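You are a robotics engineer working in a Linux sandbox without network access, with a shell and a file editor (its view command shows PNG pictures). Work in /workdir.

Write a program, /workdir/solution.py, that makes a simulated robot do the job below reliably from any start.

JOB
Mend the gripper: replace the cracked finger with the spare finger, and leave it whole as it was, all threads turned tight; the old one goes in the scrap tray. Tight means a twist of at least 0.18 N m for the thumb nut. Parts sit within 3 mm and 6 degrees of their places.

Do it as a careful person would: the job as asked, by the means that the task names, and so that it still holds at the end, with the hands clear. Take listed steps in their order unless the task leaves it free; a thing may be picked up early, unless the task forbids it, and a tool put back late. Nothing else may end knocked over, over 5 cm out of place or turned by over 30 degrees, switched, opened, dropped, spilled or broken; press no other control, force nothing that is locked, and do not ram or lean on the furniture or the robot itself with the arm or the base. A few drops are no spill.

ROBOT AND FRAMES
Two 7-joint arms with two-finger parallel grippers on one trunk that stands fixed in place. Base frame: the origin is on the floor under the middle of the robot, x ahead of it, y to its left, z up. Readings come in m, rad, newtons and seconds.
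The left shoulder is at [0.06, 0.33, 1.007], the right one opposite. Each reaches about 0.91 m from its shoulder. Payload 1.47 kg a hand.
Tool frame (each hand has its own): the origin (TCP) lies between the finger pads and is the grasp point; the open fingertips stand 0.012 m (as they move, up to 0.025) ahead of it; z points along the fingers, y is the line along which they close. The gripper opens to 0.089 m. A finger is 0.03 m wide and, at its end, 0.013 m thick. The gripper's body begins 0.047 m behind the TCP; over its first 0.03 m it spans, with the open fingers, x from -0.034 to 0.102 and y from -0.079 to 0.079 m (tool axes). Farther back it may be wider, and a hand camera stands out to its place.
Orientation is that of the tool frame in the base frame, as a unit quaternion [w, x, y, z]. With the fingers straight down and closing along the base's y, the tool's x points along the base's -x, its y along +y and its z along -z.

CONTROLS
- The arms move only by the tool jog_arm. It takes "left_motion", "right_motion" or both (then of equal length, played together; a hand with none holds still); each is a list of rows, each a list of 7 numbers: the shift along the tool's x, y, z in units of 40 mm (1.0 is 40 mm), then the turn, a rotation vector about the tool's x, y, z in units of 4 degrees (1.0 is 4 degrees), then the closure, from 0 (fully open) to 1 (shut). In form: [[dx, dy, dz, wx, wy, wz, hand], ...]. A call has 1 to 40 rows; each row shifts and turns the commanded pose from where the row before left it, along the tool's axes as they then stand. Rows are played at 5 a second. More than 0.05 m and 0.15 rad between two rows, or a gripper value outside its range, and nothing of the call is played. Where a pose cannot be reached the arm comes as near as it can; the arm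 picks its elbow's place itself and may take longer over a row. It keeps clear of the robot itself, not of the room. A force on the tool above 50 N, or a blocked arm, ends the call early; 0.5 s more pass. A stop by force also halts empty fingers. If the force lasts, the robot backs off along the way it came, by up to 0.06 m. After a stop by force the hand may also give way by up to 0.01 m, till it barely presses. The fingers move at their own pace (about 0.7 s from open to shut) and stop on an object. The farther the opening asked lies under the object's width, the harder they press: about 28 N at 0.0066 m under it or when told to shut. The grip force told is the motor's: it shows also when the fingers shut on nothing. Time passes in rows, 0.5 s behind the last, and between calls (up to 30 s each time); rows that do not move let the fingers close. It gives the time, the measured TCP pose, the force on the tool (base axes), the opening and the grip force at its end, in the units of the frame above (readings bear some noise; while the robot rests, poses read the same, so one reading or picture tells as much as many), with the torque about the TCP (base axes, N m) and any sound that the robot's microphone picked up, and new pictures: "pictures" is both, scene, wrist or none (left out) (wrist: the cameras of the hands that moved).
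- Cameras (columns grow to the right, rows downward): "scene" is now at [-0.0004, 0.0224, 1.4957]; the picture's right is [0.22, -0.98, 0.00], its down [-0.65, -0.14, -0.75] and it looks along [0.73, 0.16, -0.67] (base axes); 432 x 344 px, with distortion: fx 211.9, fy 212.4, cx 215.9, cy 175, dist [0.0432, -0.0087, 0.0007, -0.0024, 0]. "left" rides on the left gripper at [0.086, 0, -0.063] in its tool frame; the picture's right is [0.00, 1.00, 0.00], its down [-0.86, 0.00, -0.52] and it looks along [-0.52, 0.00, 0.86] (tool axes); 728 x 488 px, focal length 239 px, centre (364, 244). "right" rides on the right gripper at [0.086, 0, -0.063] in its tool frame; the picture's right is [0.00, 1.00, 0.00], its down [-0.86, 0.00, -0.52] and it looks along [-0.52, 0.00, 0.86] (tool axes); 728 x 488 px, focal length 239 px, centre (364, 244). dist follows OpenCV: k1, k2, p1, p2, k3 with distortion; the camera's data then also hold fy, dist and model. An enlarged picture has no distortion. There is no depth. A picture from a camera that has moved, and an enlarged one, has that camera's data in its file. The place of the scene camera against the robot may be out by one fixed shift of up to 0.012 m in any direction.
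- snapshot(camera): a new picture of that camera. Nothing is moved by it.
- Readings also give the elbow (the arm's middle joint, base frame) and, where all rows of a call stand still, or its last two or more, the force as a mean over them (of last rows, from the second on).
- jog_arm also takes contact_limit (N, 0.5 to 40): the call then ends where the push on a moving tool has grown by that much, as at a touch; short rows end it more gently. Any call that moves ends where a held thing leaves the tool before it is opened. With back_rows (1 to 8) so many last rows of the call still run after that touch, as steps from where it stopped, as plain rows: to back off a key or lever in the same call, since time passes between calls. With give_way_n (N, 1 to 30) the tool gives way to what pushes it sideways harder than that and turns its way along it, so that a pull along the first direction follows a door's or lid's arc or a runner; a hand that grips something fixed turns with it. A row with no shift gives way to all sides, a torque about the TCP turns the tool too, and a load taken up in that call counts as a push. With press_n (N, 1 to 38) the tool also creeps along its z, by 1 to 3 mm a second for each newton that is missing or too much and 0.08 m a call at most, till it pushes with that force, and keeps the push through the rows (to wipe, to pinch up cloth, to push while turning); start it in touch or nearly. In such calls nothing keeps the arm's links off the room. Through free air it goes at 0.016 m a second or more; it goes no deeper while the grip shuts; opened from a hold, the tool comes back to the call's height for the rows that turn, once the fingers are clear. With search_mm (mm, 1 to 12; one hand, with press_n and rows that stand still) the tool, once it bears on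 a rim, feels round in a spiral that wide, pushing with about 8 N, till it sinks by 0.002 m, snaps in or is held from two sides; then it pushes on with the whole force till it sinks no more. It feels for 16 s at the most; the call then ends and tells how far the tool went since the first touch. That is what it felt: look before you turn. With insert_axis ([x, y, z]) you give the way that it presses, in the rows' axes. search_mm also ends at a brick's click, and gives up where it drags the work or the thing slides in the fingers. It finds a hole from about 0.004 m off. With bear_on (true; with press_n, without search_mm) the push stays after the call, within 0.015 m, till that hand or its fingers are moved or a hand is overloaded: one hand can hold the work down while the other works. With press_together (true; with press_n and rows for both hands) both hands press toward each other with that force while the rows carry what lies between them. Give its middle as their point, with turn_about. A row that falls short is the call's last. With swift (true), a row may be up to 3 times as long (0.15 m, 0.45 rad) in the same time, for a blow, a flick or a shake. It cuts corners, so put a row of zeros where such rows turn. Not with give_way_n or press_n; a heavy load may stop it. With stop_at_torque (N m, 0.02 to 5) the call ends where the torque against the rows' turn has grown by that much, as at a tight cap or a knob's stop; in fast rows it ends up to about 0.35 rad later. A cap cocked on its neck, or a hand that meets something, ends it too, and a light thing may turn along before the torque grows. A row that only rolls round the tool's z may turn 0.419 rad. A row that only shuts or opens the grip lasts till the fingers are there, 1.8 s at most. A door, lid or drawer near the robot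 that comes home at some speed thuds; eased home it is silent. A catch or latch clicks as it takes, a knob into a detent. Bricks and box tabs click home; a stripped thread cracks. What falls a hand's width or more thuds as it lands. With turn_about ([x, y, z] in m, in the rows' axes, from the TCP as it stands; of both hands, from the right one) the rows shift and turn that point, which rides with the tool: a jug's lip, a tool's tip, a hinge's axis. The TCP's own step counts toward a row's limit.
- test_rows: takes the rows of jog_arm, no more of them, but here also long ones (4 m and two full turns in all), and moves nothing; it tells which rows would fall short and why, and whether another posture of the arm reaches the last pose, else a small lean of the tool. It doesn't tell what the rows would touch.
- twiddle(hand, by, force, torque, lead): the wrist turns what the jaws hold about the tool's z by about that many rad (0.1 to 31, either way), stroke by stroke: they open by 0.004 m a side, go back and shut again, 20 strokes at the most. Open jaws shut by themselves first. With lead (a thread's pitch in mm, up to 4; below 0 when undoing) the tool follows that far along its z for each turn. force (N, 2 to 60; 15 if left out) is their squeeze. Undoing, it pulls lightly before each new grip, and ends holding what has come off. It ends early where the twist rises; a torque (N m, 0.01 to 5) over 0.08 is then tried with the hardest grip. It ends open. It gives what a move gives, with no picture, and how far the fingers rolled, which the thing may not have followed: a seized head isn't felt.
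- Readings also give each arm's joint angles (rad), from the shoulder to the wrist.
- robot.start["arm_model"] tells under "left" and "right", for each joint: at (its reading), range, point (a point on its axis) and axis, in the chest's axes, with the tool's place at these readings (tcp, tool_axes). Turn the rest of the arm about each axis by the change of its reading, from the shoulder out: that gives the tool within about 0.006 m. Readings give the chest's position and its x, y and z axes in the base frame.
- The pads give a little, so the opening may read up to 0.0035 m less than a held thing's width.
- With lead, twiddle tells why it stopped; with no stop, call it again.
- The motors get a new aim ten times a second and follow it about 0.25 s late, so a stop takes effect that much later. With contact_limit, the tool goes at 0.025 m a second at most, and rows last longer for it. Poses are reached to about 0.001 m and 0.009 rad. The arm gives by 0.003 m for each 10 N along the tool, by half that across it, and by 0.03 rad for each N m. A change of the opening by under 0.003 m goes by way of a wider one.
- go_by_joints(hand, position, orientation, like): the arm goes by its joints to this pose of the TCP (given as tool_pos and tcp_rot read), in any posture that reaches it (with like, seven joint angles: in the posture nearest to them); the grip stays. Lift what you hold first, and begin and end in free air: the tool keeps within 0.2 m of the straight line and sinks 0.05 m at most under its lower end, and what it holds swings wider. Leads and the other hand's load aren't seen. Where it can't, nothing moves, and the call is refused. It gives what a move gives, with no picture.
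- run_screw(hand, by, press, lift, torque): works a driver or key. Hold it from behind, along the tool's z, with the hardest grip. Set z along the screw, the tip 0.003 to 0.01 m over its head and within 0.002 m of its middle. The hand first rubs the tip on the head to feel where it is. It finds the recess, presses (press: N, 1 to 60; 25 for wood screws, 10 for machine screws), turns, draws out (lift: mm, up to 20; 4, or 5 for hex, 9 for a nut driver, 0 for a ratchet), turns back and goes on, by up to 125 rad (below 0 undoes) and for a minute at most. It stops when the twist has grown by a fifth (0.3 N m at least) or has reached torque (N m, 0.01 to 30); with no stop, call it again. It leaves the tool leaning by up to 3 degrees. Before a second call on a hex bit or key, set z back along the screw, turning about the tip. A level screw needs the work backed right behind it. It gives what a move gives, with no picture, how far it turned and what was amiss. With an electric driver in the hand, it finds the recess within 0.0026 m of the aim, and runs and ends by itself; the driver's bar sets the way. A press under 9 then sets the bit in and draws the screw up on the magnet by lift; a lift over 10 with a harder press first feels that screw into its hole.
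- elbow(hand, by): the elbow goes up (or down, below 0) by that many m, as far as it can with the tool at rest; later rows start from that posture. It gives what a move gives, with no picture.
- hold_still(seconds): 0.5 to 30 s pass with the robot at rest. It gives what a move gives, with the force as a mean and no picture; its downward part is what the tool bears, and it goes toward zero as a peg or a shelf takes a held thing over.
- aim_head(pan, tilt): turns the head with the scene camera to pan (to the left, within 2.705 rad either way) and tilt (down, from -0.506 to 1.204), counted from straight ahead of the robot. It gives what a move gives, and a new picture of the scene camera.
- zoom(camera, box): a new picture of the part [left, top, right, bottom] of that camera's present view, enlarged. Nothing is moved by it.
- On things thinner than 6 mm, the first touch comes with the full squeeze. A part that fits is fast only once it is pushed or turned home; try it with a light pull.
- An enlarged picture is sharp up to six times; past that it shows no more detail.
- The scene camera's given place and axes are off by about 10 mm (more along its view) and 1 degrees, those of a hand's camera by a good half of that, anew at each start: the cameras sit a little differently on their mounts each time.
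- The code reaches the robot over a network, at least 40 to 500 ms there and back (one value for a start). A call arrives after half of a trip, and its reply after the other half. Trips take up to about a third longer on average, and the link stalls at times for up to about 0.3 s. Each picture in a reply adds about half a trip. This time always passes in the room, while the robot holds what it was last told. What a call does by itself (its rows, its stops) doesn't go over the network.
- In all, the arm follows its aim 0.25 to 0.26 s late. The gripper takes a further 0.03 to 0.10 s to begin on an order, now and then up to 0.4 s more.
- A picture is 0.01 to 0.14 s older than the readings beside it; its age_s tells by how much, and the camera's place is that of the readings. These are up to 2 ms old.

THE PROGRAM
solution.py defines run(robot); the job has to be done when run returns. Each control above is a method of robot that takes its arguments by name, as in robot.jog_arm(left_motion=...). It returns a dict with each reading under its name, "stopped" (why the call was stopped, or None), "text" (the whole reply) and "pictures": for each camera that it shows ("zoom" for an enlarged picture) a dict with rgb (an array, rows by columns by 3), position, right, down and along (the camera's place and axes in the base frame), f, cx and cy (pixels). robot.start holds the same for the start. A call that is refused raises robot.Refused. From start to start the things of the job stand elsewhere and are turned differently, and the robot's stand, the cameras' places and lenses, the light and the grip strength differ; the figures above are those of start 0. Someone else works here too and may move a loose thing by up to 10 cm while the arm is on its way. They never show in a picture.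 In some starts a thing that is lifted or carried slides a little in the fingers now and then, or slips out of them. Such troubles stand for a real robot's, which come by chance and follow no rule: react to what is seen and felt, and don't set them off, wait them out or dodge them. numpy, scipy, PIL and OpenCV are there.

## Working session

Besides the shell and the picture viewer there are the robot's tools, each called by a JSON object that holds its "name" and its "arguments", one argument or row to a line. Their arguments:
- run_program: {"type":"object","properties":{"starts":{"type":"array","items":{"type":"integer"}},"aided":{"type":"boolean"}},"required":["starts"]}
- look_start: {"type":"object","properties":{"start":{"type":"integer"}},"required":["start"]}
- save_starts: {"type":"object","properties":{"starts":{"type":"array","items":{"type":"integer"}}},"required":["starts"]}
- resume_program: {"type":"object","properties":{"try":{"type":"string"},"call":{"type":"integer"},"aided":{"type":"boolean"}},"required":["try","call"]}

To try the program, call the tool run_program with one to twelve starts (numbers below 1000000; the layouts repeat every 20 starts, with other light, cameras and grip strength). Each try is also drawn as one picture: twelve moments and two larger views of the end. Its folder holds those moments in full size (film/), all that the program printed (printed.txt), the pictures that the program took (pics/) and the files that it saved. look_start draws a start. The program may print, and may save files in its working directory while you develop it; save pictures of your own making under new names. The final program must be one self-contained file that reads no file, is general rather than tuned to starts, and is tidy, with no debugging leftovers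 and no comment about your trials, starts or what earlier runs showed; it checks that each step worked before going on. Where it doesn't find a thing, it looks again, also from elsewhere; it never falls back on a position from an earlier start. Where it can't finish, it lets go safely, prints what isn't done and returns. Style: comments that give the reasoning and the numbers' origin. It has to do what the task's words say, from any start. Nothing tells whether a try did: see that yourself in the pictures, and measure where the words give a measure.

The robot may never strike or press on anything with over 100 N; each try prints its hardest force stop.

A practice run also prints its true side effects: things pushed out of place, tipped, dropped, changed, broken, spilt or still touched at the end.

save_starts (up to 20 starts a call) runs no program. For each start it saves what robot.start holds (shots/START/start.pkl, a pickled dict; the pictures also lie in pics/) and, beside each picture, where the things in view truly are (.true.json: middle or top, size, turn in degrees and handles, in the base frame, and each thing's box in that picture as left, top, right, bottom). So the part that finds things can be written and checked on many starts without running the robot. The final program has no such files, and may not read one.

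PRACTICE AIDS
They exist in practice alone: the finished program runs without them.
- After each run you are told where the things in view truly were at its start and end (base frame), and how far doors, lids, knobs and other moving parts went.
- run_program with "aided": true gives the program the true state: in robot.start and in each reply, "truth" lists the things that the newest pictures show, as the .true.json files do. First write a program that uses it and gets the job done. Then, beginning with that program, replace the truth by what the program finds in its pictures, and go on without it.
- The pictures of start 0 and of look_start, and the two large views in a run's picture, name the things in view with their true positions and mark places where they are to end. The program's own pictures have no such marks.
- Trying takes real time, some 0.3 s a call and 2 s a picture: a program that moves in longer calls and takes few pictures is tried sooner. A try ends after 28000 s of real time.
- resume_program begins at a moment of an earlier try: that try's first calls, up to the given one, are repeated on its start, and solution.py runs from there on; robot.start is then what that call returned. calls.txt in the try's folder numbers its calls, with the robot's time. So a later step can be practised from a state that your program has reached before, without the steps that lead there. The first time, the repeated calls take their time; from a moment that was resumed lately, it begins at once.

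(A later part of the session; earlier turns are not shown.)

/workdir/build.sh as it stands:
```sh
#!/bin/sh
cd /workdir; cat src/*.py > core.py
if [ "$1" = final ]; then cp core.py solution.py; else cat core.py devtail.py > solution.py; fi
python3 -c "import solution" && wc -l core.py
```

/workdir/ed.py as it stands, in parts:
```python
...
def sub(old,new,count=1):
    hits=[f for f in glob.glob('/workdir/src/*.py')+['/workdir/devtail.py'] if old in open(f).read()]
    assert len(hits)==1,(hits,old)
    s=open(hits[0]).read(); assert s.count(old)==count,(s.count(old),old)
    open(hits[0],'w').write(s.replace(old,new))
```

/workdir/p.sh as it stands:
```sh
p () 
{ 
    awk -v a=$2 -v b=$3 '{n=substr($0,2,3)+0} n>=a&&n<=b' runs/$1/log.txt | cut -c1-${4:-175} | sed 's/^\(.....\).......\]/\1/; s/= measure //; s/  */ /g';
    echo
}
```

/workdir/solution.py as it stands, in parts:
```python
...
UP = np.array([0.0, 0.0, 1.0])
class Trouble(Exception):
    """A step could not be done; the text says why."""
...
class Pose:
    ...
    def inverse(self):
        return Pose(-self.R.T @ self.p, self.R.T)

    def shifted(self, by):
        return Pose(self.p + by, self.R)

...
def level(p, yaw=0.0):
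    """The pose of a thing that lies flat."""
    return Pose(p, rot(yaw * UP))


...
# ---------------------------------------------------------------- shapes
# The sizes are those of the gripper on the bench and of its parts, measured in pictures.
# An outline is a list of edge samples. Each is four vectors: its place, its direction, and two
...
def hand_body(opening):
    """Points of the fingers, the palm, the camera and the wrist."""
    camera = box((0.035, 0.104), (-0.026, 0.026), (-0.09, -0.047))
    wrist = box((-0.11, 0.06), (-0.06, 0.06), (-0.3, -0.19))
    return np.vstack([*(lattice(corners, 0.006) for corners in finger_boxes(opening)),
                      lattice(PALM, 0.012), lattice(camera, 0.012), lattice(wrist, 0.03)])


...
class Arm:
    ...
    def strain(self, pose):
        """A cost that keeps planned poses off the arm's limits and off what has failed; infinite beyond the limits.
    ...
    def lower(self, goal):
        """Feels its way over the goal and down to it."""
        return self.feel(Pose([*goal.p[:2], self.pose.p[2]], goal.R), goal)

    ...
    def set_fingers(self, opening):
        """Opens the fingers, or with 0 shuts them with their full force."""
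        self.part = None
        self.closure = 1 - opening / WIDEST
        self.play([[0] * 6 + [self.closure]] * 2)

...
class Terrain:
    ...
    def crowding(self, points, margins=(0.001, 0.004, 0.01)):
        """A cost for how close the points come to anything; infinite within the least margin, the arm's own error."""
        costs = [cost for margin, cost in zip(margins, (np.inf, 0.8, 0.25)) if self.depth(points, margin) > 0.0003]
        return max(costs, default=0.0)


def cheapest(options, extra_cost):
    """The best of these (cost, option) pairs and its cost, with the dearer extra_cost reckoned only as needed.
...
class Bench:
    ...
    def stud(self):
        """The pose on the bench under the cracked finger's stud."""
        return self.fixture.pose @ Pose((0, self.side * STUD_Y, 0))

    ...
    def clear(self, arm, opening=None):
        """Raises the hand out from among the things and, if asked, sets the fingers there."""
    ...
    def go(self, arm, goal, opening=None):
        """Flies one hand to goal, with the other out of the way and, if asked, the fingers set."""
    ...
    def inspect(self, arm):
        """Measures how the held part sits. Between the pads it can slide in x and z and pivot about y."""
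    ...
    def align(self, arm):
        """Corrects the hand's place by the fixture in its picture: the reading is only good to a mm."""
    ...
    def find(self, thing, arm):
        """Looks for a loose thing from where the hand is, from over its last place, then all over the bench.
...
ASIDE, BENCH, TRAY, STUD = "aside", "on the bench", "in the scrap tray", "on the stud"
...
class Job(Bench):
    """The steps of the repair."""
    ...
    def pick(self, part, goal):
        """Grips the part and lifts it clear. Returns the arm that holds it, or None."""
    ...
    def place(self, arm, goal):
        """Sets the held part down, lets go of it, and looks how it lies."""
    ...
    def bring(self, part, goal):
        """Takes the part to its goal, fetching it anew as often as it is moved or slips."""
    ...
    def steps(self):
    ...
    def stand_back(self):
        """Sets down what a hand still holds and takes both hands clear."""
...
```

```bash
cd /workdir && cat ed.py && PYTHONPATH=. python3 - <<'E'
from ed import sub
sub('''class Slipped(Exception):''','''class Covered(Trouble):
    """A part lies where no hand can get at it."""


class Slipped(Exception):''')
sub('''raise Trouble(f"the {part.name} lies where no hand can get at it")''','''raise Covered(f"the {part.name} lies where no hand can get at it")''')
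sub('''crowding(body, (0.01,)) == 0''','''crowding(body, (0.015,)) == 0''')
sub('''        """Nut and collar, if they fell under the old finger, are fetched out before the new one covers them."""
''','''        """Fetches nut and collar into the open first; if the new finger already covers one, it comes off again."""
        self.bring(self.collar, ASIDE)
        self.bring(self.spare, ASIDE)
''')
sub('''    steps = job.steps()
    for _ in range(2):  # after a setback the hands stand back and the step is begun once more
        try:
            while steps:
                steps[0][1]()
                steps.pop(0)
        except (Trouble, robot.Refused) as why:
            print(f"Stopped, as {why}.")
        job.stand_back()
    print(f"Not done: {'; '.join(name for name, _ in steps)}." if steps else "The gripper is mended.")''',
'''    names, steps = zip(*job.steps())
    done = 0
    for _ in range(3):  # after a setback the hands stand back and the step is begun once more
        try:
            for step in steps[done:]:
                step()
                done += 1
        except (Trouble, robot.Refused) as why:
            print(f"Stopped, as {why}.")
            if isinstance(why, Covered):
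                done = min(done, steps.index(job.fit_spare))
        job.stand_back()
    print(f"Not done: {'; '.join(names[done:])}." if names[done:] else "The gripper is mended.")''')
E
cat > stress_under.py <<'E'


# ======== stress: the collar or the nut is put under or beside the new finger's place before that goes on
_fit_spare = Job.fit_spare
def _stress(self):
    if getattr(self, 'stressed', 0): return _fit_spare(self)
    self.stressed = 1
    rng = np.random.default_rng(int(self.robot.start['pictures']['left']['rgb'].sum()) % 100000)
    part = (self.nut, self.collar)[rng.integers(2)]
    self.bring(self.nut, BENCH); self.bring(self.collar, BENCH)
    arm = None
    while not arm: arm = self.pick(part, BENCH)
    self.inspect(arm)
    terrain = self.terrain(but=part); hand = hand_body(round(part.grips[0][1] + 0.014, 3))
    for _ in range(50):
        x, y = rng.uniform(-0.095, -0.052), rng.uniform(-0.04, 0.02)
        spot = self.stud((x, y * self.side, 0))
        opts = [(0.0, level(spot, yaw) @ arm.hold.inverse()) for yaw in np.arange(0, 6.28, np.pi / 8) + self.stud.yaw]
        tool, c = cheapest(opts, lambda t: arm.strain(t.shifted(0.025 * UP)) + terrain.crowding(t(hand), (0.002, 0.004)) + terrain.crowding((t @ arm.hold)(part.body), (0.002,)))
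        if tool: break
    print('STRESS', part.name, round(x * 1e3), round(y * 1e3), bool(tool))
    if tool:
        self.go(arm, tool); self.align(arm); arm.lower(tool)
        part.pose = arm.pose @ arm.hold; arm.set_fingers(arm.opening + 0.014); self.clear(arm); self.find(part, arm)
    else: self.place(arm, BENCH)
    self.bring(self.spare, STUD)
Job.fit_spare = _stress
Job.tighten = lambda self: None
E
./build.sh && cat stress_under.py >> solution.py && python3 -c "import solution"
```

```text
import glob
def sub(old,new,count=1):
    hits=[f for f in glob.glob('/workdir/src/*.py')+['/workdir/devtail.py'] if old in open(f).read()]
    assert len(hits)==1,(hits,old)
    s=open(hits[0]).read(); assert s.count(old)==count,(s.count(old),old)
    open(hits[0],'w').write(s.replace(old,new))
1646 core.py
```

{"name": "run_program", "arguments": {
  "starts": [6012,6000,6002,6003,6005,6007,6011,6013,6015,6016,6018,6019],
  "aided": false
}}

```text
start 6012: the program ran to its end; ended at 686 s after 274 calls; force stops 0; side effects: none; picture: runs/051_start6012/film.png
truly, at the start (base frame, m): orange finger middle [0.62, 0.086, 0.794], turned -90.0 degrees; clamp collar middle [0.657, 0.086, 0.804], turned -90.0 degrees; spare finger middle [0.574, -0.115, 0.746], turned -42.0 degrees; clamp collar middle [0.657, 0.014, 0.804], turned -90.0 degrees; thumb nut middle [0.657, 0.086, 0.817], turned -90.0 degrees; thumb nut middle [0.657, 0.014, 0.817], turned -90.0 degrees; cracked finger middle [0.62, 0.014, 0.794], turned -90.0 degrees; scrap tray top [0.66, 0.29, 0.744], turned 90.0 degrees
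truly, at the end (base frame, m): orange finger middle [0.62, 0.086, 0.794], turned -90.0 degrees; clamp collar middle [0.657, 0.086, 0.804], turned -90.0 degrees; spare finger middle [0.621, 0.014, 0.794], turned -90.0 degrees; clamp collar middle [0.657, 0.014, 0.804], turned 135.0 degrees; thumb nut middle [0.657, 0.086, 0.817], turned -90.0 degrees; thumb nut middle [0.657, 0.014, 0.823], turned 80.0 degrees; cracked finger middle [0.663, 0.29, 0.75], turned -90.0 degrees; scrap tray top [0.66, 0.29, 0.744], turned 90.0 degrees; scrap tray middle [0.66, 0.29, 0.754], turned -90.0 degrees
STRESS collar -77 9 True
Stopped, as the collar lies where no hand can get at it.
The gripper is mended.

start 6000: the program ran to its end; ended at 476 s after 193 calls; force stops 0; side effects: none; picture: runs/051_start6000/film.png
truly, at the start (base frame, m): orange finger middle [0.621, 0.136, 0.794], turned -90.0 degrees; clamp collar middle [0.657, 0.136, 0.804], turned -90.0 degrees; spare finger middle [0.54, -0.102, 0.746], turned -169.0 degrees; clamp collar middle [0.657, 0.064, 0.804], turned -90.0 degrees; thumb nut middle [0.657, 0.136, 0.817], turned -90.0 degrees; thumb nut middle [0.657, 0.064, 0.817], turned -90.0 degrees; cracked finger middle [0.621, 0.064, 0.794], turned -90.0 degrees; scrap tray top [0.66, 0.34, 0.744], turned 90.0 degrees; scrap tray middle [0.66, 0.34, 0.754], turned -90.0 degrees
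truly, at the end (base frame, m): orange finger middle [0.621, 0.136, 0.794], turned -90.0 degrees; clamp collar middle [0.657, 0.136, 0.804], turned -90.0 degrees; spare finger middle [0.621, 0.064, 0.794], turned -89.0 degrees; clamp collar middle [0.656, 0.063, 0.804], turned 17.0 degrees; thumb nut middle [0.657, 0.136, 0.817], turned -90.0 degrees; thumb nut middle [0.657, 0.064, 0.823], turned 166.0 degrees; cracked finger middle [0.66, 0.337, 0.75], turned -93.0 degrees; scrap tray top [0.66, 0.34, 0.744], turned 90.0 degrees; scrap tray middle [0.66, 0.34, 0.754], turned -90.0 degrees
Searching, as the thumb nut slipped out.
STRESS collar -83 -36 True
The gripper is mended.

start 6002: the program ran to its end; ended at 532 s after 218 calls; force stops 0; side effects: none; picture: runs/051_start6002/film.png
truly, at the start (base frame, m): orange finger middle [0.62, 0.036, 0.794], turned -90.0 degrees; clamp collar middle [0.657, 0.036, 0.804], turned -90.0 degrees; spare finger middle [0.603, -0.207, 0.746], turned 105.0 degrees; clamp collar middle [0.657, -0.036, 0.804], turned -90.0 degrees; thumb nut middle [0.657, 0.036, 0.817], turned -90.0 degrees; thumb nut middle [0.657, -0.036, 0.817], turned -90.0 degrees; cracked finger middle [0.621, -0.036, 0.794], turned -90.0 degrees; scrap tray top [0.66, 0.24, 0.744], turned 90.0 degrees
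truly, at the end (base frame, m): orange finger middle [0.62, 0.036, 0.794], turned -90.0 degrees; clamp collar middle [0.657, 0.036, 0.804], turned -90.0 degrees; spare finger middle [0.621, -0.036, 0.794], turned -90.0 degrees; clamp collar middle [0.656, -0.036, 0.804], turned 116.0 degrees; thumb nut middle [0.657, 0.036, 0.817], turned -90.0 degrees; thumb nut middle [0.657, -0.036, 0.823], turned -4.0 degrees; cracked finger middle [0.662, 0.237, 0.75], turned -90.0 degrees; scrap tray top [0.66, 0.24, 0.744], turned 90.0 degrees; scrap tray middle [0.66, 0.24, 0.754], turned -90.0 degrees
STRESS collar -90 -6 True
The gripper is mended.

start 6003: the program ran to its end; ended at 674 s after 307 calls; force stops 0; side effects: none; picture: runs/051_start6003/film.png
truly, at the start (base frame, m): orange finger middle [0.67, 0.036, 0.794], turned -90.0 degrees; clamp collar middle [0.707, 0.036, 0.804], turned -90.0 degrees; spare finger middle [0.672, -0.227, 0.746], turned -73.0 degrees; clamp collar middle [0.707, -0.036, 0.804], turned -90.0 degrees; thumb nut middle [0.707, 0.036, 0.817], turned -90.0 degrees; thumb nut middle [0.707, -0.036, 0.817], turned -90.0 degrees; cracked finger middle [0.671, -0.036, 0.794], turned -90.0 degrees; scrap tray top [0.649, 0.121, 0.744], turned -19.0 degrees; scrap tray middle [0.649, 0.121, 0.754], turned 161.0 degrees
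truly, at the end (base frame, m): orange finger middle [0.67, 0.036, 0.794], turned -90.0 degrees; clamp collar middle [0.707, 0.036, 0.804], turned -90.0 degrees; spare finger middle [0.671, -0.036, 0.794], turned -90.0 degrees; clamp collar middle [0.708, -0.036, 0.804], turned 41.0 degrees; thumb nut middle [0.707, 0.036, 0.817], turned -90.0 degrees; thumb nut middle [0.707, -0.036, 0.823], turned -152.0 degrees; cracked finger middle [0.648, 0.119, 0.75], turned 162.0 degrees; scrap tray top [0.649, 0.121, 0.744], turned -19.0 degrees
STRESS collar -84 3 True
Stopped, as the collar lies where no hand can get at it.
The gripper is mended.

start 6005: the program ran to its end; ended at 455 s after 164 calls; force stops 0; side effects: none; picture: runs/051_start6005/film.png
truly, at the start (base frame, m): orange finger middle [0.413, 0.464, 0.794], turned -45.0 degrees; clamp collar middle [0.439, 0.49, 0.804], turned -45.0 degrees; spare finger middle [0.643, 0.377, 0.746], turned -144.0 degrees; clamp collar middle [0.49, 0.439, 0.804], turned -45.0 degrees; thumb nut middle [0.439, 0.49, 0.817], turned -45.0 degrees; thumb nut middle [0.49, 0.439, 0.817], turned -45.0 degrees; cracked finger middle [0.464, 0.413, 0.794], turned -45.0 degrees; scrap tray top [0.379, 0.396, 0.744], turned -134.0 degrees; scrap tray middle [0.379, 0.396, 0.754], turned 46.0 degrees; leaflet middle [0.667, 0.721, 0.873], turned -53.0 degrees
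truly, at the end (base frame, m): orange finger middle [0.413, 0.464, 0.794], turned -45.0 degrees; spare finger middle [0.465, 0.413, 0.794], turned -45.0 degrees; clamp collar middle [0.489, 0.439, 0.804], turned -37.0 degrees; thumb nut middle [0.439, 0.49, 0.817], turned -45.0 degrees; thumb nut middle [0.49, 0.439, 0.823], turned -134.0 degrees; cracked finger middle [0.389, 0.387, 0.75], turned -135.0 degrees; scrap tray top [0.379, 0.396, 0.744], turned -134.0 degrees; scrap tray middle [0.379, 0.396, 0.754], turned 46.0 degrees
STRESS collar -74 -4 False
The gripper is mended.

start 6007: the program ran to its end; ended at 500 s after 220 calls; force stops 0; side effects: none; picture: runs/051_start6007/film.png
truly, at the start (base frame, m): orange finger middle [0.62, 0.036, 0.794], turned -90.0 degrees; clamp collar middle [0.657, 0.036, 0.804], turned -90.0 degrees; spare finger middle [0.616, -0.16, 0.746], turned -157.0 degrees; clamp collar middle [0.657, -0.036, 0.804], turned -90.0 degrees; thumb nut middle [0.657, 0.036, 0.817], turned -90.0 degrees; thumb nut middle [0.657, -0.036, 0.817], turned -90.0 degrees; cracked finger middle [0.621, -0.036, 0.794], turned -90.0 degrees; scrap tray top [0.572, 0.096, 0.744], turned 169.0 degrees; scrap tray middle [0.572, 0.096, 0.754], turned -11.0 degrees
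truly, at the end (base frame, m): orange finger middle [0.62, 0.036, 0.794], turned -90.0 degrees; clamp collar middle [0.657, 0.036, 0.804], turned -90.0 degrees; spare finger middle [0.621, -0.036, 0.794], turned -90.0 degrees; clamp collar middle [0.657, -0.036, 0.804], turned -171.0 degrees; thumb nut middle [0.657, 0.036, 0.817], turned -90.0 degrees; thumb nut middle [0.657, -0.036, 0.823], turned -117.0 degrees; cracked finger middle [0.574, 0.098, 0.75], turned -41.0 degrees; scrap tray top [0.572, 0.096, 0.744], turned 169.0 degrees
STRESS collar -84 16 True
The gripper is mended.

start 6011: the program ran to its end; ended at 541 s after 226 calls; force stops 0; side effects: none; picture: runs/051_start6011/film.png
truly, at the start (base frame, m): orange finger middle [0.671, 0.036, 0.794], turned -90.0 degrees; clamp collar middle [0.707, 0.036, 0.804], turned -90.0 degrees; spare finger middle [0.584, -0.113, 0.746], turned -107.0 degrees; clamp collar middle [0.707, -0.036, 0.804], turned -90.0 degrees; thumb nut middle [0.707, 0.036, 0.817], turned -90.0 degrees; thumb nut middle [0.707, -0.036, 0.817], turned -90.0 degrees; cracked finger middle [0.671, -0.036, 0.794], turned -90.0 degrees; scrap tray top [0.71, 0.24, 0.744], turned 90.0 degrees
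truly, at the end (base frame, m): orange finger middle [0.671, 0.036, 0.794], turned -90.0 degrees; clamp collar middle [0.707, 0.036, 0.804], turned -90.0 degrees; spare finger middle [0.67, -0.036, 0.794], turned -90.0 degrees; clamp collar middle [0.708, -0.036, 0.804], turned -120.0 degrees; thumb nut middle [0.707, 0.036, 0.817], turned -90.0 degrees; thumb nut middle [0.707, -0.036, 0.823], turned -141.0 degrees; cracked finger middle [0.711, 0.24, 0.75], turned -90.0 degrees; scrap tray top [0.71, 0.24, 0.744], turned 90.0 degrees
STRESS collar -91 9 True
The gripper is mended.

start 6013: the program ran to its end; ended at 528 s after 244 calls; force stops 0; side effects: none; picture: runs/051_start6013/film.png
truly, at the start (base frame, m): orange finger middle [0.621, -0.064, 0.794], turned -90.0 degrees; clamp collar middle [0.657, -0.064, 0.804], turned -90.0 degrees; spare finger middle [0.552, -0.017, 0.746], turned 14.0 degrees; clamp collar middle [0.657, -0.136, 0.804], turned -90.0 degrees; thumb nut middle [0.657, -0.064, 0.817], turned -90.0 degrees; thumb nut middle [0.657, -0.136, 0.817], turned -90.0 degrees; cracked finger middle [0.621, -0.136, 0.794], turned -90.0 degrees; scrap tray top [0.66, 0.14, 0.744], turned 90.0 degrees; scrap tray middle [0.66, 0.14, 0.754], turned -90.0 degrees
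truly, at the end (base frame, m): orange finger middle [0.621, -0.064, 0.794], turned -90.0 degrees; spare finger middle [0.621, -0.135, 0.794], turned -90.0 degrees; clamp collar middle [0.657, -0.135, 0.804], turned -53.0 degrees; thumb nut middle [0.657, -0.064, 0.817], turned -90.0 degrees; thumb nut middle [0.657, -0.136, 0.823], turned 99.0 degrees; cracked finger middle [0.662, 0.14, 0.75], turned -90.0 degrees; scrap tray top [0.66, 0.14, 0.744], turned 90.0 degrees
STRESS thumb nut -72 12 True
Stopped, as the thumb nut lies where no hand can get at it.
The gripper is mended.

start 6015: the program ran to its end; ended at 452 s after 203 calls; force stops 0; side effects: none; picture: runs/051_start6015/film.png
truly, at the start (base frame, m): orange finger middle [0.62, 0.136, 0.794], turned -90.0 degrees; clamp collar middle [0.657, 0.136, 0.804], turned -90.0 degrees; spare finger middle [0.621, -0.16, 0.746], turned 76.0 degrees; clamp collar middle [0.657, 0.064, 0.804], turned -90.0 degrees; thumb nut middle [0.657, 0.136, 0.817], turned -90.0 degrees; thumb nut middle [0.657, 0.064, 0.817], turned -90.0 degrees; cracked finger middle [0.62, 0.064, 0.794], turned -90.0 degrees; scrap tray top [0.538, 0.062, 0.744], turned 1.0 degrees; scrap tray middle [0.538, 0.062, 0.754], turned -179.0 degrees
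truly, at the end (base frame, m): orange finger middle [0.62, 0.136, 0.794], turned -90.0 degrees; clamp collar middle [0.657, 0.136, 0.804], turned -90.0 degrees; spare finger middle [0.621, 0.064, 0.794], turned -90.0 degrees; clamp collar middle [0.658, 0.064, 0.804], turned 159.0 degrees; thumb nut middle [0.657, 0.136, 0.817], turned -90.0 degrees; thumb nut middle [0.657, 0.064, 0.823], turned -57.0 degrees; cracked finger middle [0.539, 0.065, 0.75], turned 3.0 degrees; scrap tray top [0.538, 0.062, 0.744], turned 1.0 degrees
STRESS collar -86 -39 False
The gripper is mended.

start 6016: the program ran to its end; ended at 438 s after 194 calls; force stops 0; side effects: none; picture: runs/051_start6016/film.png
truly, at the start (base frame, m): orange finger middle [0.464, -0.413, 0.794], turned -135.0 degrees; clamp collar middle [0.49, -0.439, 0.804], turned -135.0 degrees; spare finger middle [0.425, -0.362, 0.746], turned 147.0 degrees; clamp collar middle [0.439, -0.49, 0.804], turned -135.0 degrees; thumb nut middle [0.49, -0.439, 0.817], turned -135.0 degrees; thumb nut middle [0.439, -0.49, 0.817], turned -135.0 degrees; cracked finger middle [0.413, -0.464, 0.794], turned -135.0 degrees; scrap tray top [0.636, -0.297, 0.744], turned 45.0 degrees
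truly, at the end (base frame, m): orange finger middle [0.464, -0.413, 0.794], turned -135.0 degrees; clamp collar middle [0.49, -0.439, 0.804], turned -135.0 degrees; spare finger middle [0.413, -0.465, 0.794], turned -135.0 degrees; clamp collar middle [0.44, -0.49, 0.804], turned 37.0 degrees; thumb nut middle [0.49, -0.439, 0.817], turned -135.0 degrees; thumb nut middle [0.439, -0.49, 0.823], turned -177.0 degrees; cracked finger middle [0.637, -0.297, 0.75], turned -135.0 degrees; scrap tray top [0.636, -0.297, 0.744], turned 45.0 degrees; scrap tray middle [0.636, -0.297, 0.754], turned -135.0 degrees
STRESS collar -79 -20 True
The gripper is mended.

start 6018: the program ran to its end; ended at 357 s after 104 calls; force stops 0; side effects: none; picture: runs/051_start6018/film.png
truly, at the start (base frame, m): orange finger middle [0.62, 0.036, 0.794], turned -90.0 degrees; clamp collar middle [0.657, 0.036, 0.804], turned -90.0 degrees; spare finger middle [0.672, -0.193, 0.746], turned 80.0 degrees; clamp collar middle [0.657, -0.036, 0.804], turned -90.0 degrees; thumb nut middle [0.657, 0.036, 0.817], turned -90.0 degrees; thumb nut middle [0.657, -0.036, 0.817], turned -90.0 degrees; cracked finger middle [0.621, -0.036, 0.794], turned -90.0 degrees; scrap tray top [0.66, 0.24, 0.744], turned 90.0 degrees; scrap tray middle [0.66, 0.24, 0.754], turned -90.0 degrees
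truly, at the end (base frame, m): orange finger middle [0.62, 0.036, 0.794], turned -90.0 degrees; spare finger middle [0.672, -0.193, 0.746], turned 80.0 degrees; thumb nut middle [0.691, -0.15, 0.754], turned 66.0 degrees; cracked finger middle [0.662, 0.243, 0.75], turned -90.0 degrees; scrap tray top [0.66, 0.242, 0.744], turned 91.0 degrees; scrap tray middle [0.66, 0.242, 0.754], turned -89.0 degrees; leaflet middle [0.974, 0.054, 0.873], turned -94.0 degrees
STRESS thumb nut -61 9 True
~^^^^^^^^^^^^^^^^^^^^^^^^^^^^^^^^^^^^^^^^^^^^^^^^
  File "solution.py", line 1694, in _m
    ok = _move(s, *goals, **k); d, a = s.pose.apart(goals[-1])
  File "solution.py", line 720, in move
    return all(self.play(rows[first:first + 40], **limits) for first in range(0, len(rows), 40))
  File "solution.py", line 720, in <genexpr>
    return all(self.play(rows[first:first + 40], **limits) for first in range(0, len(rows), 40))
               ~~~~~~~~~^^^^^^^^^^^^^^^^^^^^^^^^^^^^^^^^^^
  File "solution.py", line 728, in play
    raise Slipped(self)
<run_path>.Slipped: the thumb nut slipped out

start 6019: the program ran to its end; ended at 529 s after 209 calls; force stops 0; side effects: none; picture: runs/051_start6019/film.png
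truly, at the start (base frame, m): orange finger middle [0.62, 0.036, 0.794], turned -90.0 degrees; clamp collar middle [0.657, 0.036, 0.804], turned -90.0 degrees; spare finger middle [0.698, -0.152, 0.746], turned -111.0 degrees; clamp collar middle [0.657, -0.036, 0.804], turned -90.0 degrees; thumb nut middle [0.657, 0.036, 0.817], turned -90.0 degrees; thumb nut middle [0.657, -0.036, 0.817], turned -90.0 degrees; cracked finger middle [0.621, -0.036, 0.794], turned -90.0 degrees; scrap tray top [0.66, 0.24, 0.744], turned 90.0 degrees; scrap tray middle [0.66, 0.24, 0.754], turned -90.0 degrees
truly, at the end (base frame, m): orange finger middle [0.62, 0.036, 0.794], turned -90.0 degrees; clamp collar middle [0.657, 0.036, 0.804], turned -90.0 degrees; spare finger middle [0.621, -0.036, 0.794], turned -90.0 degrees; clamp collar middle [0.657, -0.036, 0.804], turned -94.0 degrees; thumb nut middle [0.657, 0.036, 0.817], turned -90.0 degrees; thumb nut middle [0.657, -0.036, 0.823], turned 136.0 degrees; cracked finger middle [0.661, 0.24, 0.75], turned -90.0 degrees; scrap tray top [0.66, 0.24, 0.744], turned 90.0 degrees; scrap tray middle [0.66, 0.24, 0.754], turned -90.0 degrees
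STRESS thumb nut -85 1 True
The gripper is mended.
```

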